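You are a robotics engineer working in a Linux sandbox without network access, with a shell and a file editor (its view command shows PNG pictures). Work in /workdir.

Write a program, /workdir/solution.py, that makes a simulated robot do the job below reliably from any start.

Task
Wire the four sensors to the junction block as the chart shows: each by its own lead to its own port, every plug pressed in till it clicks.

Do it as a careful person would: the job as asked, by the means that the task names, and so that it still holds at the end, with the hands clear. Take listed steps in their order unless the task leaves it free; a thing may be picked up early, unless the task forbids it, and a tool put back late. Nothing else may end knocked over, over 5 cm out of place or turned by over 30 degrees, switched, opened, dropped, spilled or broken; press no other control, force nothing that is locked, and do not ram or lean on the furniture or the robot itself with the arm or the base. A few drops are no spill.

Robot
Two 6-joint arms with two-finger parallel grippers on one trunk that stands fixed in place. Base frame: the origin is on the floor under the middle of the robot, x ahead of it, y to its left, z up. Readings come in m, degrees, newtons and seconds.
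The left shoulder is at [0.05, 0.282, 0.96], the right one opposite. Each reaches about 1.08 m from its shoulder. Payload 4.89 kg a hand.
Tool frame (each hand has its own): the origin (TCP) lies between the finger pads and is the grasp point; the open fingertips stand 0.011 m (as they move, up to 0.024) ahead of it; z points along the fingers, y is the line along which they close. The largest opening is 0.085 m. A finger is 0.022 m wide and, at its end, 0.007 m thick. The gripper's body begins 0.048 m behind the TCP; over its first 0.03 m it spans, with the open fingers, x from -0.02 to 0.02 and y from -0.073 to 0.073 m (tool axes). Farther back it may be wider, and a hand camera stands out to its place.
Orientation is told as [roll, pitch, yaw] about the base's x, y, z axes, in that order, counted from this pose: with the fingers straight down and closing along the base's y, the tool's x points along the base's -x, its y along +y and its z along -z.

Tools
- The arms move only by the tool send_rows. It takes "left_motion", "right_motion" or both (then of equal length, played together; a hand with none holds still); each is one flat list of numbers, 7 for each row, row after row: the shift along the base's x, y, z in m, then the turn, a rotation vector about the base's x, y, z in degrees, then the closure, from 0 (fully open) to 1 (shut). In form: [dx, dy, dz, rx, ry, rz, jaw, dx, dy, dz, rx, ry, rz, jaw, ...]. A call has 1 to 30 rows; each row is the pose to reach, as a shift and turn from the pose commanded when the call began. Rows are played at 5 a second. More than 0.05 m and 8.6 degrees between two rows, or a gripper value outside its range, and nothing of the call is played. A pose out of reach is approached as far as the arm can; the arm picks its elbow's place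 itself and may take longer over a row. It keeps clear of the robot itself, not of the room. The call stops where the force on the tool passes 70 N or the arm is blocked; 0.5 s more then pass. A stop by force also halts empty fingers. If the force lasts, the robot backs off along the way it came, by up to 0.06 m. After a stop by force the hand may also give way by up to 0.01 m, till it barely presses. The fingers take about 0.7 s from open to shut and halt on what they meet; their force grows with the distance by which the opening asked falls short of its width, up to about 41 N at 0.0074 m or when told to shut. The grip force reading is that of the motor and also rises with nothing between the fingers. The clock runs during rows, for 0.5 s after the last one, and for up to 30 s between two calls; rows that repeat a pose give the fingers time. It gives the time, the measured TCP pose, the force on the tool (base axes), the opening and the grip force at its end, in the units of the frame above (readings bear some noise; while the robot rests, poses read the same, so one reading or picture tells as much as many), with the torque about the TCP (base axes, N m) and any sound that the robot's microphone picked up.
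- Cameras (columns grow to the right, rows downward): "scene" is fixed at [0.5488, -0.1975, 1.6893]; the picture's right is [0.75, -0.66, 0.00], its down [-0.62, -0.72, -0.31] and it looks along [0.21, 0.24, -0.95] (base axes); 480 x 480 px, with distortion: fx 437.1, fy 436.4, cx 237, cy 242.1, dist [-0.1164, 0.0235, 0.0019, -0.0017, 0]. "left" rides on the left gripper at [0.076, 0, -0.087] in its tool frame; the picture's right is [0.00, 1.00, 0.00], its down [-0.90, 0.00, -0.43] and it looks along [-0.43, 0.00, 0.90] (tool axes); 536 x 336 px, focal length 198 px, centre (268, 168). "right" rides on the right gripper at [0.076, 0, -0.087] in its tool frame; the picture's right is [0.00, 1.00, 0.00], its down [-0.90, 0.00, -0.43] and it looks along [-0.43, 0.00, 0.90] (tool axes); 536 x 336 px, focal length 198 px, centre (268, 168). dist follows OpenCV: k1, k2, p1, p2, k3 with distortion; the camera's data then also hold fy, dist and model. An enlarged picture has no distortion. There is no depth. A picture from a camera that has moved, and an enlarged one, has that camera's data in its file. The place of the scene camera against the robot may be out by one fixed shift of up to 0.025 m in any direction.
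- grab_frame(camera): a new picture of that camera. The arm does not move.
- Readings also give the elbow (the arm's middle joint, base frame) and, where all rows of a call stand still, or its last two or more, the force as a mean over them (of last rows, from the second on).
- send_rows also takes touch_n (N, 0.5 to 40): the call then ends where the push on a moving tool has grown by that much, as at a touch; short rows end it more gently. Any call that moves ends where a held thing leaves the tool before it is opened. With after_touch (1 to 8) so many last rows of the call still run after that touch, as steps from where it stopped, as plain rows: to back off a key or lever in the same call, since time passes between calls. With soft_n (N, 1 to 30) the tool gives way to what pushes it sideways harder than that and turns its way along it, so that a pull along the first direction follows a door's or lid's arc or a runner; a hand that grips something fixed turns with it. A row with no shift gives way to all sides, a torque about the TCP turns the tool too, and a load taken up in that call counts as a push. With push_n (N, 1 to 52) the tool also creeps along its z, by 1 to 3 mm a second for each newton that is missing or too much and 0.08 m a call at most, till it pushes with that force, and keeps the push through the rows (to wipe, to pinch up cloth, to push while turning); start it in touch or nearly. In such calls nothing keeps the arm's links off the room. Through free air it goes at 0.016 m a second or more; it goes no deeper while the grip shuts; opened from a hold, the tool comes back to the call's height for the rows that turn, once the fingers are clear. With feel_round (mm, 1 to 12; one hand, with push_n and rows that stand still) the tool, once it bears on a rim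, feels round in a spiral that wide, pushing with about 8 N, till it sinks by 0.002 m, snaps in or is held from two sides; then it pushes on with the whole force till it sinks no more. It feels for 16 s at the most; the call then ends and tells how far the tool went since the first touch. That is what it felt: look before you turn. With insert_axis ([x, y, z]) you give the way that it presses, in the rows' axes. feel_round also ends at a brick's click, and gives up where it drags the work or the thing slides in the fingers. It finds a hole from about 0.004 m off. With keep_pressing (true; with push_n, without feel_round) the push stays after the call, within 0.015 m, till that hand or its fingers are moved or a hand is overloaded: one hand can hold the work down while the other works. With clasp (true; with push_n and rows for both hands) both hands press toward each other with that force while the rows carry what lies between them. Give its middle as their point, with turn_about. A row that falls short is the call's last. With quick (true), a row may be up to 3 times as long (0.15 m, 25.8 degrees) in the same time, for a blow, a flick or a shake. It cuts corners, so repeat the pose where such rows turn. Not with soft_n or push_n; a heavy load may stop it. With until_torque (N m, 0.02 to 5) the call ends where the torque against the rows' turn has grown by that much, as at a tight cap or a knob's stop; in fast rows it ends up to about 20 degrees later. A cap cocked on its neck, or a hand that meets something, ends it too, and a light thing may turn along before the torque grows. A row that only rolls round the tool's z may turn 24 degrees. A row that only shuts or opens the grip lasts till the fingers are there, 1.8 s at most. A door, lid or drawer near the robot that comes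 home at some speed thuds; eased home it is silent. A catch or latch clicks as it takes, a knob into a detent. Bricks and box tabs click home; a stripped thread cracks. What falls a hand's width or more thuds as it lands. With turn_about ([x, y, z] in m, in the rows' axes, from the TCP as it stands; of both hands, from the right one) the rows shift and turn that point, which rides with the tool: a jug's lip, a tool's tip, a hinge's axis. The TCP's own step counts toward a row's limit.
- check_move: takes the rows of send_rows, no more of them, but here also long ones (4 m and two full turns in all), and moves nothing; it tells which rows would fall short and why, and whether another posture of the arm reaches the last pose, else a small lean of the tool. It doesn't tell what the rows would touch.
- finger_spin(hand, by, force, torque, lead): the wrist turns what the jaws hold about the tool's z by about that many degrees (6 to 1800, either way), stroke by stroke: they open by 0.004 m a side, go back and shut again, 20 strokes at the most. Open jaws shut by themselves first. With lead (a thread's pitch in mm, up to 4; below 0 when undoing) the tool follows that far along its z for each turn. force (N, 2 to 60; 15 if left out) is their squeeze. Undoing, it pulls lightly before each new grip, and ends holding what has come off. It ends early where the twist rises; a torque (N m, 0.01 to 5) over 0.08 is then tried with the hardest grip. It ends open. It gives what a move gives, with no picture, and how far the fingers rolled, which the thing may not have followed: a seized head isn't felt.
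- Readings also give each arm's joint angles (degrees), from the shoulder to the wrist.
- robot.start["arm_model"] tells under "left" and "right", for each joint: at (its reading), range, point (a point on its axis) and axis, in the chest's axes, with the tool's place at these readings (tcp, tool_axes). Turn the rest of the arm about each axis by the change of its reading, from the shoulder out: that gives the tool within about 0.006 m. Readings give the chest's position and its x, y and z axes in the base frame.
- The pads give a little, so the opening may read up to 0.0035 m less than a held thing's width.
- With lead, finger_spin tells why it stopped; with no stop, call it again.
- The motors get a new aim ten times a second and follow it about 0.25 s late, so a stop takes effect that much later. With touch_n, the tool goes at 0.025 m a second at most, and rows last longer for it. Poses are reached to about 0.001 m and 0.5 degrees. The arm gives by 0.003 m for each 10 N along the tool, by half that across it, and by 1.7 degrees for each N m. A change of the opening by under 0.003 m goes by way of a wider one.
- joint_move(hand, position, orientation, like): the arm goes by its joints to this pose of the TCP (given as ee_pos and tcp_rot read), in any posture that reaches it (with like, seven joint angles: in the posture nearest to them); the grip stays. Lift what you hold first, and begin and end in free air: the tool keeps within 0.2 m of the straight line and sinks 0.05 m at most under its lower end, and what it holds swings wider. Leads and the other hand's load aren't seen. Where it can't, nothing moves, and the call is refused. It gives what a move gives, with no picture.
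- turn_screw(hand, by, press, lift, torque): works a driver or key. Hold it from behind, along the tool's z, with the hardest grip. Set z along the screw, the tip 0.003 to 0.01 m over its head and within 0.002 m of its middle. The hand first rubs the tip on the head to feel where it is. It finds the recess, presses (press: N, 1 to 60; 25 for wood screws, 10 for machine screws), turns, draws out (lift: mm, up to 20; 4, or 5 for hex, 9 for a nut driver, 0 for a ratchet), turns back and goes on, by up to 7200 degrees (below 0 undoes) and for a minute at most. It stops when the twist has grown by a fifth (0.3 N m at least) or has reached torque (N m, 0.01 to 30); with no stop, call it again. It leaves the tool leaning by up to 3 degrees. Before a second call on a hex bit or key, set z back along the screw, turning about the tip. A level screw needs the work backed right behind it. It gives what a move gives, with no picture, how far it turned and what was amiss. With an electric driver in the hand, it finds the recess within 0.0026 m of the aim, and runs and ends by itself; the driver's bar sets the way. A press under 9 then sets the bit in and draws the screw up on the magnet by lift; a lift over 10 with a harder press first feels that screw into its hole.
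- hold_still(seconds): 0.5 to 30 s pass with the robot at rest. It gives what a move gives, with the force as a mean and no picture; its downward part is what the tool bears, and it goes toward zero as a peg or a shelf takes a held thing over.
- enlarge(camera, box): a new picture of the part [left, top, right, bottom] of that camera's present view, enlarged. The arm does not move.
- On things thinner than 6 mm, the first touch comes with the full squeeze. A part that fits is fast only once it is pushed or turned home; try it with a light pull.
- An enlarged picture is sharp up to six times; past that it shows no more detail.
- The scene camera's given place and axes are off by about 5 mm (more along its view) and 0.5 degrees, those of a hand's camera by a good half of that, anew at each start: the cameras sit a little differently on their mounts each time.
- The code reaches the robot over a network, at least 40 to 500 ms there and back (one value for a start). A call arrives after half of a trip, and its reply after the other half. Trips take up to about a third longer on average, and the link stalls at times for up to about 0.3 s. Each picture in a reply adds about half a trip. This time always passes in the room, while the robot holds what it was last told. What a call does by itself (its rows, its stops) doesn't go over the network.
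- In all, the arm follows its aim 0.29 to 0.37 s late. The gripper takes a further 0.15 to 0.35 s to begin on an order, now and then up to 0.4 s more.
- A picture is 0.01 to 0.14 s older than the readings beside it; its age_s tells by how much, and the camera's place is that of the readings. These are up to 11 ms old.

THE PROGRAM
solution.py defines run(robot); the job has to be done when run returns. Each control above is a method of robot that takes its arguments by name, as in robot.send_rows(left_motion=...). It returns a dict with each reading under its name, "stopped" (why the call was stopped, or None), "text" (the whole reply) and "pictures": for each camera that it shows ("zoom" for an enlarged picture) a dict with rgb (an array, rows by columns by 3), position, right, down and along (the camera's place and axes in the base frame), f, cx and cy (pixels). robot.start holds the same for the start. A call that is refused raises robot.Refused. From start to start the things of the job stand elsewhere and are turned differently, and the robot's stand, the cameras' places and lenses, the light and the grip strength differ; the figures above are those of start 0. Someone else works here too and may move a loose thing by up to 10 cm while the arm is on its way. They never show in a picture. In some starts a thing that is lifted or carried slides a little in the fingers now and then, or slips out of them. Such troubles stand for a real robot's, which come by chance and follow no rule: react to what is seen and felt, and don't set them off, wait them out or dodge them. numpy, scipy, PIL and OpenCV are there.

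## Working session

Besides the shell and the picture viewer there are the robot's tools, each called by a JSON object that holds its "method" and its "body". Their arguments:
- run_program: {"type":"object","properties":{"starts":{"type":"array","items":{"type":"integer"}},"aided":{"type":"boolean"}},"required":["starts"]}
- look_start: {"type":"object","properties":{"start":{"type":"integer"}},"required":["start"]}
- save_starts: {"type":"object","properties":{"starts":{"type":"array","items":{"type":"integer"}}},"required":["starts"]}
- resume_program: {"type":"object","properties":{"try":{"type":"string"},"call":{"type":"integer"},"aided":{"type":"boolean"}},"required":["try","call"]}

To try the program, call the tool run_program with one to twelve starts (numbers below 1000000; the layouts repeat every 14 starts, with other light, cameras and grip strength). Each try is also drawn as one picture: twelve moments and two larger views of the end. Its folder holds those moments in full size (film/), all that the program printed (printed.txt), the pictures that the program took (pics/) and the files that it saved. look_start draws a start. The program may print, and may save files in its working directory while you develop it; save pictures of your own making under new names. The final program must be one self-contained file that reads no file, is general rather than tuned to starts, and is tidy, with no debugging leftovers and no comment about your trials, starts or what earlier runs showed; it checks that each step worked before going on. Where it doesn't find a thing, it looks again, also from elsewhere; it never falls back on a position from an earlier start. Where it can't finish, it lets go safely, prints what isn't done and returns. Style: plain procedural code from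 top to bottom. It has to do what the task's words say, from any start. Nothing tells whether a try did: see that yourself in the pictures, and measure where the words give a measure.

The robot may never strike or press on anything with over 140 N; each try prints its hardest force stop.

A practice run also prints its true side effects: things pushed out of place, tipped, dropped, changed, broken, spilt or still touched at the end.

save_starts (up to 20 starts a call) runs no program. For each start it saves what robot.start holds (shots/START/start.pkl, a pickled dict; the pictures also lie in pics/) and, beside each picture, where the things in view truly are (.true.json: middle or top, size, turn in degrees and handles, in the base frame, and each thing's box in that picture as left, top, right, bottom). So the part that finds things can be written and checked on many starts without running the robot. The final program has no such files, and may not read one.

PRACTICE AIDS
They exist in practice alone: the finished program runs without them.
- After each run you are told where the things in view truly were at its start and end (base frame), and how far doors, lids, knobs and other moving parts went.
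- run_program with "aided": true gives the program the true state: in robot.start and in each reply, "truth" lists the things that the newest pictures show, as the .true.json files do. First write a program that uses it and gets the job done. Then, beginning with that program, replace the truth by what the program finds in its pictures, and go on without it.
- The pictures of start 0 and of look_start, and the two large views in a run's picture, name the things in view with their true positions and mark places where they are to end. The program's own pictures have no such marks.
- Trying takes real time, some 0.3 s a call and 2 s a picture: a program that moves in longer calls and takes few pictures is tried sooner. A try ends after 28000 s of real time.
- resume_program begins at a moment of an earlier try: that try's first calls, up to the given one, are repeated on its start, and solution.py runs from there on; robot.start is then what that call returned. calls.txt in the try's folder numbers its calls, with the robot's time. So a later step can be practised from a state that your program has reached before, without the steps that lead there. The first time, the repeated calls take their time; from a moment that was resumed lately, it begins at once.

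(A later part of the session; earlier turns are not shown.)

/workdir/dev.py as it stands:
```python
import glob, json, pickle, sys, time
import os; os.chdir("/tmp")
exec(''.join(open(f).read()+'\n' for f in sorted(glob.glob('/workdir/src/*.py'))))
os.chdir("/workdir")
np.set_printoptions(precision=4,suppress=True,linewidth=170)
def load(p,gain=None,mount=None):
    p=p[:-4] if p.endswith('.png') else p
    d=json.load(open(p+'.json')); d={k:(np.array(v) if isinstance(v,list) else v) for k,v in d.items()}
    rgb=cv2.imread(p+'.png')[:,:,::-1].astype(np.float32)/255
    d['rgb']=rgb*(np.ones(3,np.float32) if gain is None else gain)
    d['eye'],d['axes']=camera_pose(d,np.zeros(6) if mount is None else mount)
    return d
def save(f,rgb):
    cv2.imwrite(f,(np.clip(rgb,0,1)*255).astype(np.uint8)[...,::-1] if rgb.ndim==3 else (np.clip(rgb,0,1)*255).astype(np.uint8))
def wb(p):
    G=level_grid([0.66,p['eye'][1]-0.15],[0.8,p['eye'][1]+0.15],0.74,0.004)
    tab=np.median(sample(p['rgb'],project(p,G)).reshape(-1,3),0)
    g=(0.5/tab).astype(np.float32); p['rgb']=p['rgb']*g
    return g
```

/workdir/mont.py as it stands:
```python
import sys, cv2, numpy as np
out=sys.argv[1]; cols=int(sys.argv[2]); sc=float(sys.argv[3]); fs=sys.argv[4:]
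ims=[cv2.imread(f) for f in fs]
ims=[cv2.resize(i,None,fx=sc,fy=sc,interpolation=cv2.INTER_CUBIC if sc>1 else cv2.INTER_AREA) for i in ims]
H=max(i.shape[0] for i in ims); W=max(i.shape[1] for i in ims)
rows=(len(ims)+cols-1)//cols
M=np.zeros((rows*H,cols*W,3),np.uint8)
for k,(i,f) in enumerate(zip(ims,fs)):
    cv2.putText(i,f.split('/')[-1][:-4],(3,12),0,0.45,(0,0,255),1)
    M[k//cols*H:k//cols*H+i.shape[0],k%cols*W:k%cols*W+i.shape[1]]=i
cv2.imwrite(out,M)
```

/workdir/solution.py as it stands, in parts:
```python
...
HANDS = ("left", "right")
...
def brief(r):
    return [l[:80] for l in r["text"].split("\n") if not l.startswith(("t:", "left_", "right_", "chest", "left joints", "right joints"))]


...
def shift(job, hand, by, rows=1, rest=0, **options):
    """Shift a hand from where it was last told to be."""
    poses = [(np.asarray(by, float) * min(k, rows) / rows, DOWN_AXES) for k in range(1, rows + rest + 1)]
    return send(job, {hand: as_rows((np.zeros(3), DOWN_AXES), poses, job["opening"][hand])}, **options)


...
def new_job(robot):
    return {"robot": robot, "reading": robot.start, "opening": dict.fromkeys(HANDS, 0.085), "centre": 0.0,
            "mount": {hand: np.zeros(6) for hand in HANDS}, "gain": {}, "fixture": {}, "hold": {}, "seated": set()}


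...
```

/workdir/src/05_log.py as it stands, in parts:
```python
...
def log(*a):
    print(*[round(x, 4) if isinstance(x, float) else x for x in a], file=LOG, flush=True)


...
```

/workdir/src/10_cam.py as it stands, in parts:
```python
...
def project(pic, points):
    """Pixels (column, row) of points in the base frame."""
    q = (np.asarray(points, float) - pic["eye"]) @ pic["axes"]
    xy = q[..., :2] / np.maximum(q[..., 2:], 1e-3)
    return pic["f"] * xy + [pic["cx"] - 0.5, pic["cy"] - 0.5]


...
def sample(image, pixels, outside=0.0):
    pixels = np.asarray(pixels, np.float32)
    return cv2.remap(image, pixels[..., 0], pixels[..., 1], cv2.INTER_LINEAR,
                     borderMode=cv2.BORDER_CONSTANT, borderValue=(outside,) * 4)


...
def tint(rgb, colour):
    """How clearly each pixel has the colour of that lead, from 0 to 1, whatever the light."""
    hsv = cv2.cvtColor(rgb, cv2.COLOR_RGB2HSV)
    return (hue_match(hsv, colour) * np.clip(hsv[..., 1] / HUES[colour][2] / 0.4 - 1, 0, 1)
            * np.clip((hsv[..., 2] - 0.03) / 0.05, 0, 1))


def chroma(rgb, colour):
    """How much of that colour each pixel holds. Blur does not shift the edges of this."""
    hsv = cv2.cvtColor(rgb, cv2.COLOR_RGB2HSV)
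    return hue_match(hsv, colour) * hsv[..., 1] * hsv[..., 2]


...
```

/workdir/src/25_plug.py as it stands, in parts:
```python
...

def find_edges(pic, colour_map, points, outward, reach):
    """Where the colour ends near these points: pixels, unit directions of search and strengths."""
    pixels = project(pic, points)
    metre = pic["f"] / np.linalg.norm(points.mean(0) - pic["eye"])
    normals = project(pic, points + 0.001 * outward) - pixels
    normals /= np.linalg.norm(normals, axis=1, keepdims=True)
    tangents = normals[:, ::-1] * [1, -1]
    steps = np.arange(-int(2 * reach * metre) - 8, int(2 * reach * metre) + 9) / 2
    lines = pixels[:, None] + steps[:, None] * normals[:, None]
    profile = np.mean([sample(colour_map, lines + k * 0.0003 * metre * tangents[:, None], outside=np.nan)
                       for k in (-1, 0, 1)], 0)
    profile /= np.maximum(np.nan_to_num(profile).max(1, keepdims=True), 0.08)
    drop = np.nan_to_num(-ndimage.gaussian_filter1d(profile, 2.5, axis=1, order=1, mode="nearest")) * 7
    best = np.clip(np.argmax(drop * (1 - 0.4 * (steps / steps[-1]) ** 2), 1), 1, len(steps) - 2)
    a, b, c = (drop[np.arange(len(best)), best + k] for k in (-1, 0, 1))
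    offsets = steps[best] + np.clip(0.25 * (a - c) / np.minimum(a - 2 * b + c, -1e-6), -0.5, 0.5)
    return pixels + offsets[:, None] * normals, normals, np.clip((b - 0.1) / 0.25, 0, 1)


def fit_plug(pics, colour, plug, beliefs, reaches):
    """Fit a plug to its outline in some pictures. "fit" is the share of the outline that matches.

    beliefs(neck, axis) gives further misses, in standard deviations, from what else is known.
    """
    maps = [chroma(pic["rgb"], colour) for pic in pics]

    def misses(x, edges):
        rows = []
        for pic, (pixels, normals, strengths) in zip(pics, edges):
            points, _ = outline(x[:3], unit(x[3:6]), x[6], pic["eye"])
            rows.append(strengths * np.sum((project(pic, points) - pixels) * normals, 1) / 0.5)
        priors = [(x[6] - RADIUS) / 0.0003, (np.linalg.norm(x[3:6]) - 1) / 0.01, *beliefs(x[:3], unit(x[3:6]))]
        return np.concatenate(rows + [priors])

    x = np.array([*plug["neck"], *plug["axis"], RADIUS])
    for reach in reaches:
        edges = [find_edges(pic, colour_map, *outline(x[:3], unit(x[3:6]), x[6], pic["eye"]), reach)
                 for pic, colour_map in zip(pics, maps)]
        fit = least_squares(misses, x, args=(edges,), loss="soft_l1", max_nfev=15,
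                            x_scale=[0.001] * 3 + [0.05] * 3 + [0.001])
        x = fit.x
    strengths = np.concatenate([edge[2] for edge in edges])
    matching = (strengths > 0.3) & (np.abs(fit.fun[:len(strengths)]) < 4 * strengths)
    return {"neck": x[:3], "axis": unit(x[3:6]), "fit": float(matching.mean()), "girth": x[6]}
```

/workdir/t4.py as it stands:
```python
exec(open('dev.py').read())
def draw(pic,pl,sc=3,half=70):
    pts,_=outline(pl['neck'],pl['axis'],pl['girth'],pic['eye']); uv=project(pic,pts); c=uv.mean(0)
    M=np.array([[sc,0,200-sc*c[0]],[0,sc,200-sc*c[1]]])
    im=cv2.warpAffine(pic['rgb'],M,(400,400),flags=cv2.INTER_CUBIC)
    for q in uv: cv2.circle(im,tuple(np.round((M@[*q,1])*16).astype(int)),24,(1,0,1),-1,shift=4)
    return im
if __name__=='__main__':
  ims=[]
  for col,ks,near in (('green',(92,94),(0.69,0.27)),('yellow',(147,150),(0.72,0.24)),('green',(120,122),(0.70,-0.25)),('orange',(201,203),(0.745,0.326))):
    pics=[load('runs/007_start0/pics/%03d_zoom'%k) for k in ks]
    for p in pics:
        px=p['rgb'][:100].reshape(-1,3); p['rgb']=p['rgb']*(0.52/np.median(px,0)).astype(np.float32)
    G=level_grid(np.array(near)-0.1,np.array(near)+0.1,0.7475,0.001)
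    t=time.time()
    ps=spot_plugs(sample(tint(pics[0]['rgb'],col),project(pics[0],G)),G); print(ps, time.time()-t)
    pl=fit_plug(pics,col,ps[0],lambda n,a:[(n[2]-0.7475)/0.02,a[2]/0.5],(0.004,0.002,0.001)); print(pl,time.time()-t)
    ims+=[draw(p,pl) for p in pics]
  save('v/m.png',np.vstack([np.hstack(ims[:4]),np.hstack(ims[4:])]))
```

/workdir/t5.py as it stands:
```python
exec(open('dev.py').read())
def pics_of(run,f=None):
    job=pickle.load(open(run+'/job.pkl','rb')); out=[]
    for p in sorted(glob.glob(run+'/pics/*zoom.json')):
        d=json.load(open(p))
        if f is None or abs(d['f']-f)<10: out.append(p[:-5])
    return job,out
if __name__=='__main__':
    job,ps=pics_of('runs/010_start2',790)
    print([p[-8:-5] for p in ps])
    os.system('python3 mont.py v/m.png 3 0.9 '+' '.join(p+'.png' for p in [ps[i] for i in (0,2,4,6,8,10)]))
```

```bash
cd /workdir; for s in 1; do grep -v -E "near|over|told|travel: stopped in row|aim" runs/011_start$s/log.txt | sed 's/np.float64//g; s/array//g' | cut -c1-230; done
```

```text
sensors 0.0648 {'middle': ([0.8348, 0.1342, 0.7882]), 'yaw': (-0.03139952760282363)} [ 0.0007 -0.0004 -0.0036 -0.0029 -0.0011 -0.0052]
block 0.0773 {'middle': ([ 0.8361, -0.1354,  0.7887]), 'yaw': (-0.18119790841659322)} [ 0.0025  0.0027 -0.0023 -0.0003 -0.0012  0.0007]
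yellow 0.9 [(1.0, ([0.6657, 0.3933])), (0.99, ([ 0.6553, -0.1382]))] [(True, 0.0245), (False, 0.0245)]
orange 0.9 [(1.0, ([0.7267, 0.3964])), (0.99, ([ 0.7519, -0.1347]))] [(True, 0.0245), (True, (0.0054))]
green 0.9 [(1.0, ([ 0.6803, -0.2475])), (1.0, ([0.6758, 0.2846]))] [(True, 0.0198), (False, 0.0245)]
blue 0.9 [(1.0, ([ 0.6418, -0.3335])), (0.98, ([0.6242, 0.1992]))] [(True, 0.0245), (True, 0.0027)]
===== orange
  plan True 0.03 0.0245 [-86.9948  30.6692   0.    ]
  both [0.7257 0.3948 0.7466] [-0.0456  0.9987 -0.0204] 1.0 miss[-0.  -0.2 -0.3]
  down [-0.     -0.0011  0.0004] t62 p[0.7266, 0.3737, 0.7658] r[0.3, 30.0, -87.4] F[-0.4, 0.8, 0.2] gap0.0297 stopped in row 12 (left hand): the force on the to ['stopped in row 12 (left hand): the force on the tool changed by as
  hold left true-est a,y,n [ 0.6 -0.1  0.3] tilt 90 est 90
  left held
  plan True 0.03 0.0062 [93.3895 31.1264  0.    ]
  both [ 0.7483 -0.1406  0.7483] [ 0.0674 -0.9977 -0.0069] 1.0 miss[0.9 0.4 0.3]
  down [ 0.0004 -0.0005 -0.0012] t80 p[0.7474, -0.1211, 0.7659] r[-0.1, 29.9, 93.9] F[-0.2, 0.5, 0.5] gap0.0299 stopped in row 13 (right hand): the force on the t ['stopped in row 13 (right hand): the force on the tool changed by 
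  hold right true-est a,y,n [-0.  -0.  -0.7] tilt 90 est 90
  right held
  hold left true-est a,y,n [ 0.5  0.4 -0.5] tilt 0 est 180
  touch [-0.0005  0.0002  0.0176] t96 p[0.8149, 0.1085, 0.8269] r[0.2, -60.1, -0.4] F[0.5, 0.3, -0.5] gap0.0148 stopped in row 9 (left hand): the force on the too ['stopped in row 9 (left hand): the force on the tool changed by as
  feel [0.0014 0.0004 0.0082] t110 p[0.8155, 0.1099, 0.8162] r[0.1, -63.8, -3.6] F[-0.21, -0.58, 7.93] gap0.0148 stopped in row 5 (left hand): it sank and bears ag ['the left tool went since the first touch: [0.0006, 0.0015, -0.00
  hold left true-est a,y,n [-0.6  0.3  0.8] tilt 0 est 176
  end [0.0014 0.0004 0.0082]
  hold right true-est a,y,n [-0.6  0.4 -0.9] tilt 1 est 180
  touch [-0.001   0.0005  0.0187] t123 p[0.8155, -0.213, 0.8269] r[-0.2, -60.5, 0.4] F[1.1, 0.7, -0.4] gap0.0148 stopped in row 6 (right hand): the force on the to ['stopped in row 6 (right hand): the force on the tool changed by 
  feel [-0.0008  0.0002  0.008 ] t126 p[0.8149, -0.2133, 0.8154] r[-0.2, -62.9, 0.4] F[-1.63, 0.78, 7.71] gap0.0148 stopped in row 5 (right hand): it sank and bears a ['the right tool went since the first touch: [-0.0006, 0.0, -0.
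  hold right true-est a,y,n [-0.3  0.2 -0.3] tilt 0 est 177
  end [-0.0008  0.0002  0.008 ]
yellow 0.9 [(1.0, ([0.6655, 0.3937])), (0.99, ([ 0.6555, -0.1378]))] [(True, 0.0245), (True, 0.0)]
green 0.9 [(1.0, ([0.6757, 0.2849])), (0.99, ([ 0.6806, -0.2477]))] [(False, 0.0245), (True, 0.0201)]
blue 0.9 [(1.0, ([ 0.6417, -0.3324])), (0.99, ([0.624, 0.199]))] [(True, 0.0245), (True, 0.0039)]
===== blue
  plan True 0.02 0.0028 [-87.7584  30.0276  -0.    ]
  both [0.6256 0.2    0.7472] [-0.032   0.9995 -0.0057] 1.0 miss[-0.2  0.   0.2]
  down [-0.0004 -0.0008  0.0005] t155 p[0.6259, 0.1792, 0.7665] r[-0.2, 30.0, -88.4] F[-0.1, -0.8, 0.6] gap0.0205 stopped in row 13 (left hand): the force on the to ['stopped in row 13 (left hand): the force on the tool changed by
  hold left true-est a,y,n [ 0.4 -0.1 -1.1] tilt 90 est 90
  left held
  plan True 0.03 0.0245 [91.2929 30.6991  0.    ]
  both [ 0.641  -0.3353  0.7477] [ 0.0282 -0.9995 -0.015 ] 1.0 miss[ 0.8 -0.3 -0.2]
  down [ 0.001  -0.0013 -0.0008] t172 p[0.6414, -0.3166, 0.7658] r[0.0, 29.9, 91.8] F[0.2, -0.8, -0.2] gap0.0294 stopped in row 13 (right hand): the force on the t ['stopped in row 13 (right hand): the force on the tool changed by
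  hold right true-est a,y,n [-0.2 -0.   0.4] tilt 90 est 90
  right held
  hold left true-est a,y,n [ 0.6 -0.1 -0.3] tilt 1 est 180
  touch [-0.      0.0002  0.0177] t188 p[0.8155, 0.1604, 0.8265] r[0.0, -59.8, 0.0] F[0.1, 1.5, -1.5] gap0.0148 stopped in row 8 (left hand): the force on the too ['stopped in row 8 (left hand): the force on the tool changed by as
  feel [-0.0004  0.0006  0.0085] t202 p[0.814, 0.1615, 0.8162] r[-0.6, -63.0, -1.1] F[-0.11, 0.48, 7.66] gap0.0148 stopped in row 5 (left hand): it sank and bears ag ['the left tool went since the first touch: [-0.0012, 0.0012, -0
  hold left true-est a,y,n [-0.2  0.2 -0.9] tilt 1 est 177
  end [-0.0004  0.0006  0.0085]
  hold right true-est a,y,n [ 0.1 -0.1 -0.1] tilt 1 est 180
  touch [-0.0001  0.0005  0.019 ] t216 p[0.8165, -0.0568, 0.8266] r[-0.1, -60.2, -0.1] F[-0.2, 0.1, 0.4] gap0.0151 stopped in row 7 (right hand): the force on the to ['stopped in row 7 (right hand): the force on the tool changed b
  feel [-0.0004  0.      0.0077] t220 p[0.815, -0.0572, 0.8139] r[0.0, -64.1, -0.5] F[-1.04, -0.71, 8.76] gap0.0151 stopped in row 5 (right hand): it sank and bears a ['the right tool went since the first touch: [-0.0016, -0.0002,
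  hold right true-est a,y,n [-0.6  0.4  0.5] tilt 0 est 176
  end [-0.0004  0.      0.0077]
yellow 0.9 [(1.0, ([0.6656, 0.3933])), (0.99, ([ 0.6559, -0.1376]))] [(True, 0.0245), (True, 0.0051)]
green 0.9 [(1.0, ([0.6758, 0.2845])), (1.0, ([ 0.6804, -0.2468]))] [(False, 0.0245), (True, 0.0245)]
===== yellow
  plan True 0.03 0.0245 [-90.6738  31.0328   0.    ]
  both [0.6662 0.3917 0.7462] [ 0.0237  0.9995 -0.0202] 1.0 miss[ 0.1 -0.3 -0.6]
  down [-0.0005 -0.0005  0.0009] t254 p[0.6653, 0.3712, 0.766] r[-0.1, 29.9, -91.5] F[0.1, -0.6, 0.8] gap0.0306 stopped in row 12 (left hand): the force on the to ['stopped in row 12 (left hand): the force on the tool changed by a
  hold left true-est a,y,n [ 0.4  0.2 -0. ] tilt 90 est 90
  left held
  plan True 0.023 0.0026 [88.1255 30.003   0.    ]
  both [ 0.6561 -0.1434  0.7475] [-0.0304 -0.9993 -0.0215] 1.0 miss[ 1.2 -0.4 -0.4]
  down [-0.0004 -0.0004  0.0001] t273 p[0.6563, -0.1238, 0.7664] r[-0.1, 30.2, 88.3] F[-0.2, -0.4, 1.0] gap0.0196 stopped in row 13 (right hand): the force on the t ['stopped in row 13 (right hand): the force on the tool changed b
  hold right true-est a,y,n [-0.4  0.3 -0.8] tilt 90 est 90
  right held
  hold left true-est a,y,n [ 0.9 -0.1 -0.4] tilt 1 est 180
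  touch [ 0.0004 -0.      0.0177] t289 p[0.8162, 0.2122, 0.8265] r[0.2, -60.1, -0.2] F[0.8, -1.2, -0.4] gap0.0151 stopped in row 9 (left hand): the force on the too ['stopped in row 9 (left hand): the force on the tool changed by 
  feel [0.     0.0001 0.0094] t293 p[0.8144, 0.2121, 0.8168] r[0.0, -64.2, 0.7] F[-0.52, 1.19, 8.57] gap0.0151 stopped in row 5 (left hand): it sank and bears ag ['the left tool went since the first touch: [-0.0016, 0.0001, -0.007
  hold left true-est a,y,n [ 0.6 -0.3  0.5] tilt 2 est 176
  end [0.     0.0001 0.0094]
  hold right true-est a,y,n [-0.2 -0.1 -0.9] tilt 1 est 180
  touch [ 0.0003 -0.0011  0.0203] t306 p[0.8168, -0.1624, 0.8286] r[0.1, -59.9, -0.5] F[-0.1, -0.6, 0.0] gap0.0145 stopped in row 6 (right hand): the force on the to ['stopped in row 6 (right hand): the force on the tool changed b
  feel [-0.0017  0.0003  0.0084] t312 p[0.8139, -0.1606, 0.8157] r[-1.2, -62.7, 0.2] F[-0.47, -0.13, 8.2] gap0.0145 stopped in row 5 (right hand): it sank and bears a ['the right tool went since the first touch: [-0.0026, 0.0015, 
  hold right true-est a,y,n [ 0.1  0.  -1. ] tilt 1 est 177
  end [-0.0017  0.0003  0.0084]
green 0.9 [(1.0, ([0.6758, 0.2845])), (0.99, ([ 0.6807, -0.2476]))] [(True, 0.0245), (True, 0.0245)]
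===== green
  plan True 0.03 0.0245 [-88.7322  30.7378   0.    ]
  both [0.6758 0.2846 0.7461] [-0.008   0.9997 -0.023 ] 1.0 miss[-0.1 -0.4 -0.8]
  down [ 0.0006 -0.0006  0.0009] t341 p[0.6766, 0.2639, 0.7658] r[0.2, 30.0, -89.5] F[0.2, 1.2, 0.4] gap0.0296 stopped in row 12 (left hand): the force on the to ['stopped in row 12 (left hand): the force on the tool changed by as
  hold left true-est a,y,n [ 0.7 -0.3  0.4] tilt 90 est 90
  left held
  plan True 0.03 0.0245 [90.3313 30.2842  0.    ]
  both [ 0.6798 -0.2486  0.7485] [ 0.0137 -0.9999  0.0028] 1.0 miss[ 0.8 -0.6  1.5]
  down [ 0.0019  0.0002 -0.0017] t357 p[0.6815, -0.2283, 0.7657] r[0.1, 30.4, 90.8] F[0.2, 0.4, 0.4] gap0.0299 stopped in row 13 (right hand): the force on the t ['stopped in row 13 (right hand): the force on the tool changed by a
  hold right true-est a,y,n [ 0.4 -0.   0.6] tilt 90 est 90
  right held
  hold left true-est a,y,n [0.9 0.1 0.3] tilt 1 est 180
  touch [0.0009 0.0002 0.0174] t374 p[0.8164, 0.0566, 0.8253] r[-0.5, -59.8, 0.2] F[0.3, -2.8, -1.4] gap0.0148 stopped in row 8 (left hand): the force on the too ['stopped in row 8 (left hand): the force on the tool changed by as 
  feel [-0.0017  0.0002  0.01  ] t391 p[0.8137, 0.0554, 0.8178] r[-0.2, -60.3, 3.2] F[0.03, -0.33, 7.41] gap0.0148  ['the left tool went since the first touch: [-0.0023, -0.0011, -0.005]']
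  push [0.     0.0005 0.0041] t394 p[0.8148, 0.0557, 0.8112] r[-0.6, -62.2, 3.8] F[0.74, -1.09, 27.34] gap0.0148  ['heard: snap']
  hold left true-est a,y,n [-4.7  0.2 -0.6] tilt 0 est 178
  end [0.     0.0005 0.0041]
  hold right true-est a,y,n [ 0.5 -0.1 -0.2] tilt 1 est 180
  touch [0.0001 0.0003 0.0197] t409 p[0.8167, -0.1089, 0.829] r[-0.3, -59.8, -0.1] F[-1.2, -1.5, 0.5] gap0.0149 stopped in row 7 (right hand): the force on the to ['stopped in row 7 (right hand): the force on the tool changed by a
  feel [-0.0011  0.0002  0.0104] t427 p[0.8146, -0.1093, 0.8189] r[-4.4, -62.1, 6.2] F[-0.7, 0.3, 7.05] gap0.0149  ['the right tool went since the first touch: [-0.0025, 0.0, -0.0052]']
  push [-0.0006  0.0006  0.003 ] t429 p[0.8145, -0.1091, 0.8108] r[-3.9, -64.0, 5.7] F[-0.98, -0.92, 26.25] gap0.0149  ['heard: snap']
  hold right true-est a,y,n [-5.3 -0.5 -0.3] tilt 1 est 175
  end [-0.0006  0.0006  0.003 ]
```

```bash
cd /workdir && cat > lg.sh <<'E'
#!/bin/bash
# lg.sh run [pattern-to-drop]
sed 's/np.float64//g; s/array//g; s/\[.stopped in row[^]]*\]//; s/stopped in row [0-9]* ([a-z]* hand)//; s/the force on the to[a-z ]*/touch/; s/the [a-z]* tool went since the first touch: //; s/  */ /g' runs/$1/log.txt | grep -v -E "${2:-^ (near|over|told|travel: :|aim|both|end|plan)}" | cut -c1-200
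E
chmod +x lg.sh; ./lg.sh 011_start2 | sed -n '/= orange/,/= green/p' | head -24; echo; ./lg.sh 011_start6 | grep -E "hold|feel|push|=====|^(yel|gre|blu|ora)" | cut -c1-170
```

```text
===== orange
 down [-0.0009 -0.0003 -0.0003] t348 p[0.8102, 0.2919, 0.766] r[-0.2, 30.0, -90.1] F[-0.3, 1.0, 1.0] gap0.0297 : touch
 hold left true-est a,y,n [-0.1 -0.2 -0.6] tilt 90 est 90
 left held
 down [-0.0001 0.0005 0.001 ] t365 p[0.811, -0.2155, 0.7691] r[0.0, 0.1, 90.7] F[0.3, 0.4, 0.4] gap0.0306 
 hold right true-est a,y,n [-1.8 0.2 1.1] tilt 91 est 90
 right held
 hold left true-est a,y,n [ 0.5 0.3 -0.3] tilt 0 est 180
 touch [0.0005 0.0007 0.0176] t381 p[0.8658, 0.0587, 0.8255] r[0.0, -60.1, 0.0] F[-0.3, 0.4, -1.2] gap0.0145 : touch
 feel [-0.0002 0.0004 0.0096] t398 p[0.865, 0.0571, 0.8173] r[-0.3, -60.6, 4.1] F[0.41, 0.85, 7.27] gap0.0145 ['[-0.0005, -0.0013, -0.0056]']
 push [-0.0016 0.0005 0.0019] t401 p[0.8631, 0.0571, 0.8091] r[-0.4, -62.1, 4.5] F[2.62, 3.88, 26.05] gap0.0145 ['heard: snap']
 hold left true-est a,y,n [-7.5 0.3 -2.4] tilt 1 est 178
 hold right true-est a,y,n [-1.6 -0.3 1.6] tilt 1 est 180
 touch [-0.0637 0.0005 0.0369] t418 p[0.8002, -0.2641, 0.8355] r[-1.0, -89.4, 1.3] F[0.5, 0.4, 0.1] gap0.0146 : the force on the t ['hardest press of base, trunk or arm so far: 33 N', 'stops so far: 3
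 feel [-0.0523 0.0023 0.0142] t428 p[0.8139, -0.2623, 0.8167] r[0.2, -78.8, 0.2] F[2.78, 0.0, 11.72] gap0.0146 : touch['[0.0133, 0.0015, -0.0178]', 'hardest press of base, trunk or arm so far: 33 N', 
 push [-0.0514 0.0025 0.009 ] t429 p[0.8151, -0.2621, 0.8119] r[0.1, -77.6, 0.4] F[2.2, -0.09, 14.52] gap0.0146 : touch['hardest press of base, trunk or arm so far: 33 N', 'stops so far: 5, the hardes
 hold right true-est a,y,n [-1.5 -0.1 1.3] tilt 13 est 168

yellow 0.7 [(1.0, ([0.7151, 0.305 ])), (1.0, ([ 0.7191, -0.2265])), (0.59, ([0.7176, 0.2414]))] [(False, 0.0036), (True, 0.0081)]
orange 0.0 [(1.0, ([0.6883, 0.3964])), (0.99, ([ 0.7531, -0.1317])), (0.57, ([0.691 , 0.3199]))] [(True, 0.0245), (True, (0.0041))]
green 0.8 [(1.0, ([0.682 , 0.3219])), (0.98, ([ 0.6781, -0.21 ]))] [(False, 0.0036), (True, 0.0081)]
blue 0.9 [(1.0, ([0.6096, 0.3369])), (1.0, ([ 0.6146, -0.1949]))] [(True, 0.0245), (True, 0.0245)]
===== blue
 hold left true-est a,y,n [ 0.2 0.2 -0.1] tilt 90 est 90
 hold right true-est a,y,n [ 1.5 -0.4 -0.6] tilt 90 est 90
 hold left true-est a,y,n [0.3 0.1 0. ] tilt 1 est 180
 feel [-0.0006 0.0008 0.0088] t109 p[0.8146, 0.2115, 0.8153] r[-4.4, -63.0, 4.7] F[-0.63, -1.07, 7.81] gap0.0149 : it sank and bears ag ['[-0.0017, 0.0008, -0.0078]', 'he
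 hold left true-est a,y,n [-0.9 -0.3 -0.3] tilt 2 est 176
 hold right true-est a,y,n [ 0.7 0.3 -0.6] tilt 1 est 180
 feel [-0.0016 -0.0016 0.0096] t140 p[0.815, -0.0093, 0.8171] r[2.7, -61.6, -0.2] F[-0.59, -0.78, 7.17] gap0.015 ['[-0.0007, -0.0022, -0.0057]', 'heard: snap']
 hold right true-est a,y,n [-0.7 0.3 -0.5] tilt 2 est 178
yellow 0.8 [(1.0, ([0.7153, 0.3049])), (0.99, ([ 0.719 , -0.2269])), (0.57, ([0.7175, 0.2408])), (0.57, ([0.7005, 0.1902]))] [(False, 0.0037), (True, 0.0082)]
orange 0.0 [(1.0, ([0.6883, 0.3965])), (0.99, ([ 0.7531, -0.1319])), (0.58, ([0.691 , 0.3202])), (0.56, ([0.7232, 0.244 ]))] [(True, 0.0245), (True, (0.0041))]
green 0.8 [(1.0, ([0.682 , 0.3221])), (0.99, ([ 0.6778, -0.2101]))] [(False, 0.0037), (True, 0.0082)]
===== yellow
 hold left true-est a,y,n [-0.2 -0.2 1.7] tilt 89 est 90
 hold right true-est a,y,n [-0. -0.2 -0.7] tilt 90 est 90
 hold left true-est a,y,n [-0. 0.3 1.1] tilt 0 est 180
 feel [-0.0436 -0.0006 0.0099] t210 p[0.7716, 0.2615, 0.8117] r[0.1, -77.6, 0.4] F[3.9, 0.42, 10.11] gap0.0148 : it sank and bears ag ['[0.0084, 0.0008, -0.0231]', 'the l
 push [-0.0407 0.0001 -0.0002] t212 p[0.7756, 0.2621, 0.803] r[0.0, -73.5, 0.7] F[13.23, -0.17, 25.41] gap0.0148 ['hardest press of base, trunk or arm so far: 70 N', 'sto
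 hold left true-est a,y,n [ 0.4 -0.3 1.6] tilt 16 est 164
 hold right true-est a,y,n [-0.1 0.3 -0.3] tilt 0 est 180
 feel [ 0.0002 -0.0009 0.0087] t230 p[0.8151, -0.1114, 0.8161] r[0.5, -64.5, -0.7] F[-2.51, -0.94, 8.03] gap0.0146 : it sank and bears a ['[-0.0014, -0.0003, -0.0079]', '
 hold right true-est a,y,n [0.3 0.4 0.3] tilt 0 est 175
orange 0.9 [(1.0, ([0.6888, 0.3966])), (0.98, ([ 0.753, -0.132])), (0.57, ([0.6918, 0.3192]))] [(True, 0.0245), (True, (0.0042))]
green 0.9 [(1.0, ([0.6823, 0.3219])), (0.99, ([ 0.6779, -0.2102]))] [(False, 0.0245), (True, 0.0245)]
===== orange
 hold left true-est a,y,n [ 0.1 -0.2 0.1] tilt 90 est 90
 hold right true-est a,y,n [ 1.4 0.5 -0. ] tilt 90 est 90
 hold left true-est a,y,n [ 0.1 -0.3 0.2] tilt 1 est 180
 feel [0.0013 0.0004 0.0078] t313 p[0.8147, 0.1589, 0.8128] r[0.0, -68.7, -0.6] F[-0.4, 0.12, 8.55] gap0.0148 : the arm was blocked ['[0.0001, 0.0006, -0.0102]', 'the lef
 hold left true-est a,y,n [-2.1 0.3 0.8] tilt 0 est 171
 hold right true-est a,y,n [1.5 0.3 0.4] tilt 1 est 180
 feel [ 0.0011 -0.0006 0.0081] t343 p[0.8151, -0.164, 0.8156] r[1.2, -64.9, 0.7] F[0.04, -1.93, 7.73] gap0.0147 : it sank and bears a ['[0.0006, -0.0014, -0.0089]', 'hear
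 hold right true-est a,y,n [-0.4 0.3 0.8] tilt 0 est 175
green 0.8 [(1.0, ([0.6821, 0.3217])), (0.98, ([ 0.6779, -0.21 ]))] [(True, 0.0245), (True, 0.0245)]
===== green
 hold left true-est a,y,n [-0.3 0.1 -0.1] tilt 90 est 90
 hold right true-est a,y,n [0.8 0.2 0.2] tilt 90 est 90
 hold left true-est a,y,n [ 0. 0.1 -0.1] tilt 1 est 180
 feel [0. 0.0002 0.0092] t412 p[0.8147, 0.1061, 0.8163] r[0.4, -64.0, 0.6] F[-1.79, 1.28, 8.66] gap0.015 : it sank and bears ag ['[-0.001, 0.0, -0.0078]', 'heard: snap', 
 hold left true-est a,y,n [-0.5 -0.5 0.3] tilt 1 est 176
 hold right true-est a,y,n [ 0.6 -0.5 -0.2] tilt 1 est 180
 feel [-0.0003 -0.0008 0.0075] t442 p[0.8132, -0.0576, 0.8135] r[-0.2, -69.2, -4.2] F[0.12, -0.95, 9.06] gap0.0146 : it sank and bears a ['[-0.0024, 0.0013, -0.01]', 'the
 hold right true-est a,y,n [-1. 0.2 0.6] tilt 3 est 171
```

```bash
cd /workdir && sed -n 40,54p runs/011_start1/calls.txt; cp src/90_run.py run_v1.py.txt; cat > e6.py <<'E'
def run(robot):
    job=new_job(robot); job['opening']={h:0.0 for h in HANDS}
    h='left'; z0=0
    def st(tag):
        r=job['reading']; log(tag,r[h+'_ee_pos'],r[h+'_tcp_rot'],r.get(h+'_mean force'),r[h+'_ft_torque'],brief(r))
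    shift(job,h,[0,0,0],rest=2); st('start')
    for k in range(16):
        shift(job,h,[0,0,-0.002],rest=3); st('down%d'%k)
        if job['reading'][h+'_mean force'][2]>21: break
    for k in range(22):
        shift(job,h,[0,0,0.002],rest=3); st('up%d'%k)
        if 'pop' in job['reading']['text']: break
    shift(job,h,[0,0,0.004],rest=3); st('out')
    shift(job,h,[0,0,-0.04],rows=30,touch_n=15); st('touch15')
    shift(job,h,[0,0,0],rest=2); st('rest')
E
cat src/0*.py src/[1-7]*.py e6.py > solution.py
```

```text
40 75.7 s send_rows
41 79.6 s send_rows
42 80.5 s send_rows
43 82.3 s send_rows
44 83.7 s send_rows
45 83.8 s enlarge
46 89.5 s send_rows
47 91.3 s send_rows
48 91.4 s enlarge
49 92.6 s send_rows
50 93.8 s send_rows
51 96.2 s send_rows
52 109.7 s send_rows
53 109.8 s enlarge
54 111.5 s send_rows
```

{"method": "resume_program", "body": {"try": "011_start1", "call": 50}}

```text
start 1: the program ran to its end; ended at 138 s after 28 calls; force stops 0; side effects: sl orange lead a is still touched; sl orange lead b is still touched; picture: runs/012_start1/film.png
truly, at the start (base frame, m): yellow lead middle [0.66, 0.126, 0.743]; yellow plug middle [0.666, 0.386, 0.747], turned 53.0 degrees; yellow plug middle [0.654, -0.134, 0.747], turned 49.0 degrees; blue lead middle [0.633, -0.066, 0.743]; blue plug middle [0.626, 0.194, 0.747], turned 57.0 degrees; blue plug middle [0.641, -0.325, 0.747], turned 38.0 degrees; orange lead middle [0.737, 0.13, 0.743]; orange plug middle [0.726, 0.389, 0.747], turned 46.0 degrees; orange plug middle [0.748, -0.13, 0.747], turned 52.0 degrees; green lead middle [0.677, 0.019, 0.743]; green plug middle [0.676, 0.279, 0.747], turned 49.0 degrees; green plug middle [0.679, -0.241, 0.747], turned 47.0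 degrees
truly, at the end (base frame, m): yellow lead middle [0.66, 0.126, 0.743]; yellow plug middle [0.666, 0.386, 0.747], turned 53.0 degrees; yellow plug middle [0.654, -0.134, 0.747], turned 49.0 degrees; blue lead middle [0.633, -0.066, 0.743]; blue plug middle [0.626, 0.194, 0.747], turned 57.0 degrees; blue plug middle [0.641, -0.325, 0.747], turned 38.0 degrees; orange lead middle [0.796, -0.043, 0.943]; orange plug middle [0.835, 0.109, 0.803], turned -2.0 degrees; orange plug middle [0.745, -0.214, 0.876], turned -176.0 degrees; green lead middle [0.677, 0.019, 0.743]; green plug middle [0.676, 0.279, 0.747], turned 49.0 degrees; green plug middle [0.679, -0.241, 0.747], turned 47.0 degrees; wiring chart middle [1.149, 0.109, 0.873], turned -91.0 degrees
```

```bash
cd /workdir && cut -c1-150 runs/012*/log.txt
```

```text
start [0.8162, 0.1088, 0.8341] [-0.3, -60.1, 0.1] [-0.06, -0.1, -0.1] [0.01, 0.0, 0.0] []
down0 [0.816, 0.109, 0.832] [-0.3, -60.1, 0.1] [0.3, 0.16, -0.13] [-0.02, 0.0, 0.01] []
down1 [0.8163, 0.1091, 0.8298] [-0.3, -60.1, 0.1] [0.0, -0.15, -0.35] [-0.01, 0.04, -0.03] []
down2 [0.8161, 0.109, 0.8286] [-0.7, -59.9, 0.3] [1.02, -2.21, 1.34] [-0.12, -0.08, -0.05] []
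down3 [0.8159, 0.1089, 0.8285] [-0.6, -60.1, 0.3] [2.8, -1.6, 1.94] [-0.08, -0.13, -0.05] []
down4 [0.8156, 0.1089, 0.827] [-0.5, -60.2, 0.3] [2.87, -1.32, 3.6] [-0.03, -0.16, -0.02] []
down5 [0.8159, 0.1088, 0.8252] [-0.5, -60.1, 0.2] [0.72, -0.85, 3.78] [-0.03, -0.08, -0.02] []
down6 [0.8156, 0.1088, 0.8247] [-0.6, -60.4, 0.3] [2.03, -1.12, 5.96] [-0.06, -0.23, -0.01] []
down7 [0.8157, 0.1088, 0.8236] [-0.5, -60.4, 0.3] [-0.37, -0.5, 8.59] [-0.03, -0.12, 0.0] []
down8 [0.8157, 0.1087, 0.8228] [-0.5, -60.6, 0.4] [-0.81, -0.35, 10.92] [0.0, -0.2, -0.03] []
down9 [0.8155, 0.1087, 0.8189] [-0.5, -60.4, 0.3] [0.16, -0.66, 9.04] [0.02, -0.2, -0.04] ['heard: snap']
down10 [0.8154, 0.1087, 0.8184] [-0.5, -60.6, 0.3] [-0.81, -0.28, 11.12] [0.0, -0.21, 0.0] []
down11 [0.8153, 0.1087, 0.8185] [-0.5, -60.7, 0.3] [-0.74, 0.23, 14.88] [0.0, -0.23, -0.01] []
down12 [0.8153, 0.1087, 0.8185] [-0.6, -60.9, 0.4] [-0.96, -0.31, 18.87] [0.0, -0.29, -0.04] []
down13 [0.8152, 0.1087, 0.8183] [-0.6, -61.2, 0.5] [-0.98, -0.06, 22.24] [0.01, -0.3, -0.02] []
up0 [0.8153, 0.1087, 0.8184] [-0.6, -61.1, 0.4] [-0.34, -0.45, 19.12] [0.02, -0.31, -0.02] []
up1 [0.8154, 0.1086, 0.8184] [-0.6, -60.9, 0.4] [-0.15, -0.37, 15.49] [-0.02, -0.39, -0.03] []
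up2 [0.8155, 0.1086, 0.8185] [-0.5, -60.7, 0.4] [-0.29, -0.56, 11.95] [-0.01, -0.29, -0.02] []
up3 [0.8156, 0.1087, 0.8186] [-0.5, -60.5, 0.3] [0.14, -0.83, 8.11] [-0.04, -0.23, -0.01] []
up4 [0.8158, 0.1088, 0.8187] [-0.7, -60.2, 0.3] [0.18, -2.53, 4.16] [-0.08, -0.17, -0.07] []
up5 [0.8158, 0.1089, 0.8186] [-0.7, -60.0, 0.3] [0.52, -3.02, 0.34] [-0.1, -0.11, -0.06] []
up6 [0.8159, 0.1088, 0.8187] [-0.5, -59.8, 0.2] [3.54, -2.07, -2.64] [-0.09, -0.13, -0.03] []
up7 [0.8159, 0.109, 0.8188] [-0.7, -59.7, 0.2] [3.76, -3.28, -4.74] [-0.1, -0.07, -0.09] []
up8 [0.8163, 0.1088, 0.8216] [-0.4, -59.4, 0.1] [-0.33, -1.09, -9.13] [-0.03, 0.22, 0.0] []
up9 [0.8158, 0.1088, 0.828] [-0.4, -60.1, 0.2] [0.77, -0.77, 0.21] [-0.04, -0.1, -0.03] ['heard: pop']
out [0.8149, 0.1098, 0.8308] [-0.3, -59.8, 0.1] [0.21, -0.23, -0.38] [0.0, 0.02, 0.0] []
touch15 [0.8151, 0.1088, 0.8186] [-0.3, -60.3, 0.2] None [0.01, -0.09, -0.01] ['heard: snap', 'stopped in row 17 (left hand): the force on the tool ch
rest [0.8153, 0.1087, 0.8187] [-0.2, -60.0, 0.1] [0.78, -0.1, 2.4] [-0.02, -0.08, -0.01] []
```

```bash
cd /workdir && cat > t7.py <<'E'
from t5 import *
ims=[]
for s in (1,6):
    job,ps=pics_of(f'runs/011_start{s}',630)
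    for i in (2,4,8,10,14,16,20,22):
        p=load(ps[i]); ims.append(p['rgb'][:,168:368]**0.7)
save('v/m.png',np.vstack([np.hstack(ims[:8]),np.hstack(ims[8:])]))
E
python3 t7.py
```

```text
(no output)
```

View /workdir/v/m.png

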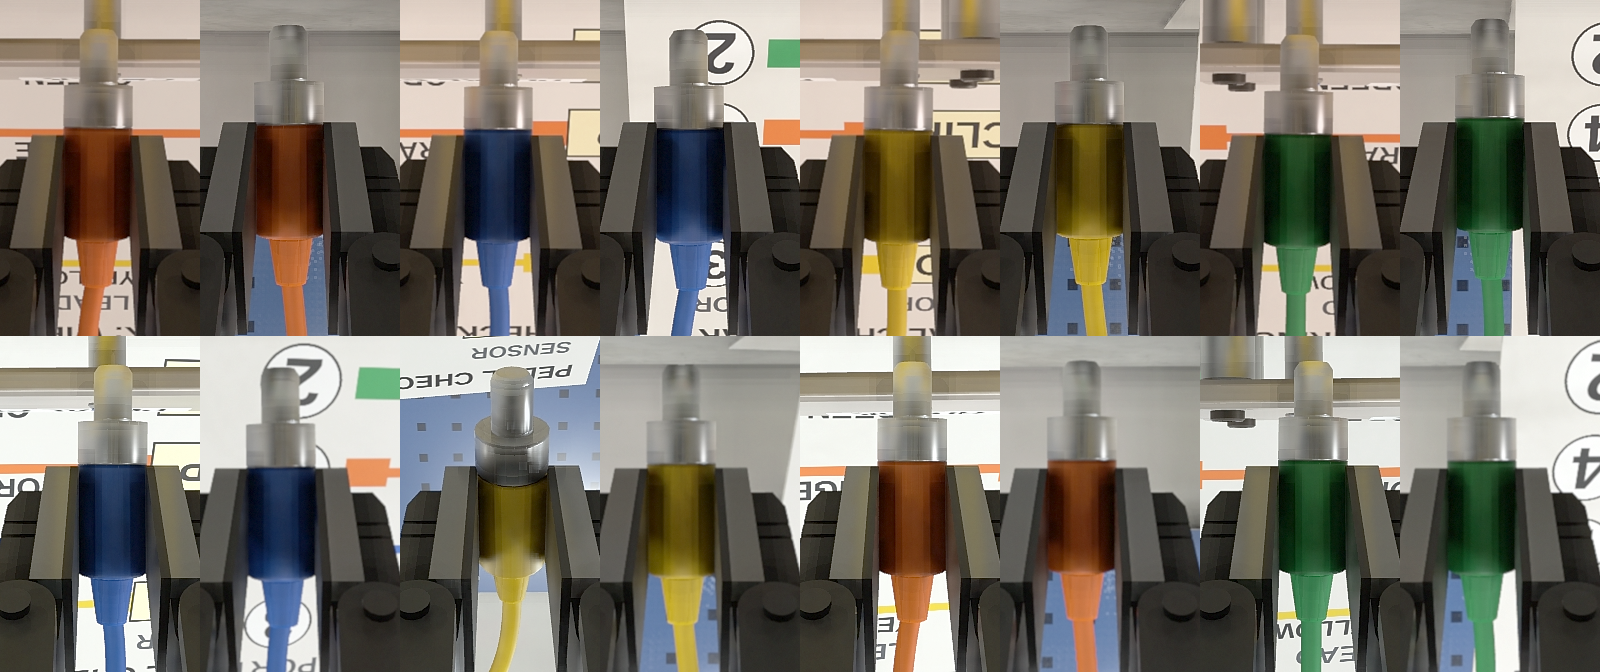

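```bash
cd /workdir && python3 - <<'E'
s=open('src/25_plug.py').read()
a=s.index('def find_edges'); b=s.index('def fit_plug')
s=s[:a]+'''def find_edges(pic, layers, points, outward, reach):
    """Where the coloured body ends near these points: pixels, unit directions of search and strengths."""
    pixels = project(pic, points)
    metre = pic["f"] / np.linalg.norm(points.mean(0) - pic["eye"])
    normals = project(pic, points + 0.001 * outward) - pixels
    normals /= np.linalg.norm(normals, axis=1, keepdims=True)
    tangents = normals[:, ::-1] * [1, -1]
    steps = np.arange(-int(2 * reach * metre) - 12, int(2 * reach * metre) + 13) / 2
    lines = pixels[:, None] + steps[:, None] * normals[:, None]
    profile = np.mean([sample(layers, lines + k * 0.0003 * metre * tangents[:, None], outside=np.nan)
                       for k in (-1, 0, 1)], 0)
    slope = np.linalg.norm(ndimage.gaussian_filter1d(profile[..., :3], 2.5, axis=1, order=1), axis=-1)
    shade = ndimage.uniform_filter1d(np.nan_to_num(profile[..., 3]), 5, axis=1)
    gate = np.clip(np.roll(shade, 7, 1) - 0.8 * np.roll(shade, -7, 1), 0, 1)
    worth = np.nan_to_num(slope * gate * (1 - 0.4 * (steps / steps[-1]) ** 2))
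    rows = np.arange(len(points))
    best = np.argmax(worth[:, 7:-7], 1) + 7
    best += np.argmax([np.nan_to_num(slope[rows, best + k]) for k in range(-2, 3)], 0) - 2
    a, b, c = (np.nan_to_num(slope[rows, best + k]) for k in (-1, 0, 1))
    offsets = steps[best] + np.clip(0.25 * (a - c) / np.minimum(a - 2 * b + c, -1e-6), -0.25, 0.25)
    return pixels + offsets[:, None] * normals, normals, np.clip(worth[rows, best] / 0.01 - 0.2, 0, 1)


'''+s[b:]
s=s.replace('maps = [chroma(pic["rgb"], colour) for pic in pics]','maps = [np.dstack([pic["rgb"], tint(pic["rgb"], colour)]) for pic in pics]')
open('src/25_plug.py','w').write(s)
E
OMP_NUM_THREADS=1 python3 t6.py
cat > t8.py <<'E'
from t5 import *
from t4 import draw
import re
CAM=np.array([[0,1,0],[-0.9023,0,-0.431],[-0.431,0,0.9023]]).T
def toolpose(p):
    A=np.array([p['right'],p['down'],p['along']]).T; R=A@CAM.T
    return p['position']-R@np.array([0.0764,0,-0.0867]),R
res=[];ims=[]
for s in (1,2,6):
    run=f'runs/011_start{s}'
    job,ps=pics_of(run,630); lines=open(run+'/log.txt').read().split('\n')
    cols=[l.split()[1] for l in lines if l.startswith('=====')]
    told=[np.array([float(x) for x in re.search(r'\[(.*?)\]',l).group(1).split()])/1000 for l in lines if l.startswith('  told')]
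    firm=['True' in l for l in lines if l.startswith('  plan')]
    for n,col in enumerate(cols):
        for k,h in enumerate(HANDS):
            neck=told[2*n+k]; th=np.radians(30 if firm[2*n+k] else 0); ax=np.array([np.cos(th),0,np.sin(th)]); nn=np.array([ax[2],0,-ax[0]])
            row=[]
            for i in (6*n+k,6*n+2+2*k):
                p=load(ps[i],job['gain'][h],job['mount'][h]); place,R=toolpose(p)
                bel=lambda N,A:[*((N-place)@R-neck)/[0.01,0.001,0.01],*(A@R-ax)/[0.3,0.03,0.3]]
                pl=fit_plug([p],col,{'neck':place+R@(neck+0.003*ax),'axis':R@ax},bel,(0.007,0.003,0.0015,0.001))
                d=(pl['neck']-place)@R-neck; A=pl['axis']@R
                row+=[d@ax*1000,d[1]*1000,d@nn*1000,np.degrees(A@nn),pl['fit'],pl['girth']*1000]
                if s==6 and i!=6*n+k: ims.append(draw(dict(p,rgb=p['rgb']**0.7),pl,2)[50:350,100:300])
            res.append(row); print(s,col[:3],h[0],np.round(row[:6],1),np.round(row[6:],1))
print(np.round(np.median(res,0),2),np.round(np.std(res,0),2))
save('v/m.png',np.hstack(ims))
E
OMP_NUM_THREADS=1 python3 t8.py
```

```text
1 ora l [ 0.4  0.  -0.1 -1.2  0.8  7.8] [0.5 0.2 0.1 0.5 0.7 7.6]
1 ora r [ 0.4 -0.2  1.7  3.3  0.8  7.7] [0.7 0.1 3.5 5.6 0.8 8.1]
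1 blu l [ 0.6  0.  -0.8 -2.5  0.8  7.8] [0.8 1.9 2.  0.7 0.6 5.4]
1 blu r [-0.  -0.   0.9  2.1  0.8  7.4] [-0.3  0.5 -0.  -0.7  0.7  3.7]
1 yel l [ 0.5  0.1 -0.  -0.2  0.8  7.5] [ 0.5 -0.  -0.1 -0.3  0.8  9.2]
1 yel r [ 0.3 -0.3 -0.1 -0.6  0.9  7.8] [0.4 0.2 0.5 1.3 0.8 8.4]
1 gre l [ 0.4  0.  -0.5 -2.8  1.   7.5] [0.7 0.2 0.3 0.2 0.8 3.6]
1 gre r [ 0.5 -0.1  0.8 -0.3  1.   7.3] [ 0.4  0.1  0.4 -0.3  0.9  3.6]
2 yel l [ 0.7 -0.3 -0.2  1.1  0.8  7.7] [ 1.1 -2.6  2.3  4.5  0.5  7.1]
2 yel r [-0.6  0.9  1.6  2.5  0.8  8.3] [-0.1 -1.5  5.9  5.5  0.7  5.8]
2 gre l [ 0.5 -0.3 -1.6 -3.3  0.9  7.7] [ 1.  -0.2 -0.4  1.9  0.8  3.8]
2 gre r [-1.2  0.1 -1.7 -1.   0.9  7.7] [-0.2  0.2  4.   7.1  0.6  3.7]
2 blu l [ 0.3 -0.5 -1.7 -3.3  0.8  8. ] [ 0.8 -0.3  0.2  4.4  0.8  3.8]
2 blu r [-1.   0.4 -0.8 -0.2  0.8  8. ] [-0.6  0.6  1.2  3.   0.6  3.8]
2 ora l [ 0.5 -0.7 -1.5 -2.4  0.8  8.1] [ 0.9 -0.1  0.2  1.3  0.8  7.7]
2 ora r [ -9.6  -0.3 -10.6  -5.9   0.6   9.7] [-55.9   1.5 -74.8 -24.1   0.7  14.3]
6 blu l [ 0.5  0.  -0.4 -1.3  0.9  7.3] [ 0.5  0.1 -0.6 -0.   0.7  7.4]
6 blu r [ 0.9 -0.2 -1.1 -1.1  0.9  7.5] [ 0.9 -0.2 -1.3 -0.9  0.7  3.8]
6 yel l [-2.2  0.1 -3.  -4.9  0.7  8. ] [-30.4   2.2 -44.  -17.5   0.7   9.5]
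6 yel r [ 0.5 -0.2 -1.1 -0.9  0.8  7.4] [ 0.5 -0.4 -1.1 -1.3  0.7  8. ]
6 ora l [ 0.4  0.2 -0.6 -0.8  0.8  7.7] [ 0.6  0.1 -0.2  0.1  0.9  7.3]
6 ora r [ 1.  -0.2 -0.6 -1.7  0.9  7.5] [ 1.2 -0.1 -0.2  0.5  0.8  7.6]
6 gre l [ 0.4 -0.   0.  -2.1  0.9  7.6] [ 0.4 -0.  -0.4 -0.7  0.9  3.7]
6 gre r [ 1.  -0.1  0.8  0.5  0.9  7.5] [ 1.   0.  -0.2  0.5  0.9  3.7]
[ 0.43 -0.07 -0.56 -1.02  0.83  7.69  0.53  0.06  0.01  0.46  0.73  6.45] [ 2.1   0.3   2.31  2.12  0.08  0.47 12.64  0.92 17.28  6.64  0.11  2.66]Traceback (most recent call last):
  File "/workdir/t6.py", line 20, in <module>
    pts,out=outline(p2['neck'],p2['axis'],RADIUS,pic['eye']); px,nr,st=find_edges(pic,chroma(pic['rgb'],col),pts,out,0.001)
                                                                       ~~~~~~~~~~^^^^^^^^^^^^^^^^^^^^^^^^^^^^^^^^^^^^^^^^^^
  File "<string>", line 299, in find_edges
    axis = normalize_axis_index(axis, input.ndim)
    raise AxisError(msg)
numpy.exceptions.AxisError: axis 1 is out of bounds for array of dimension 1
```

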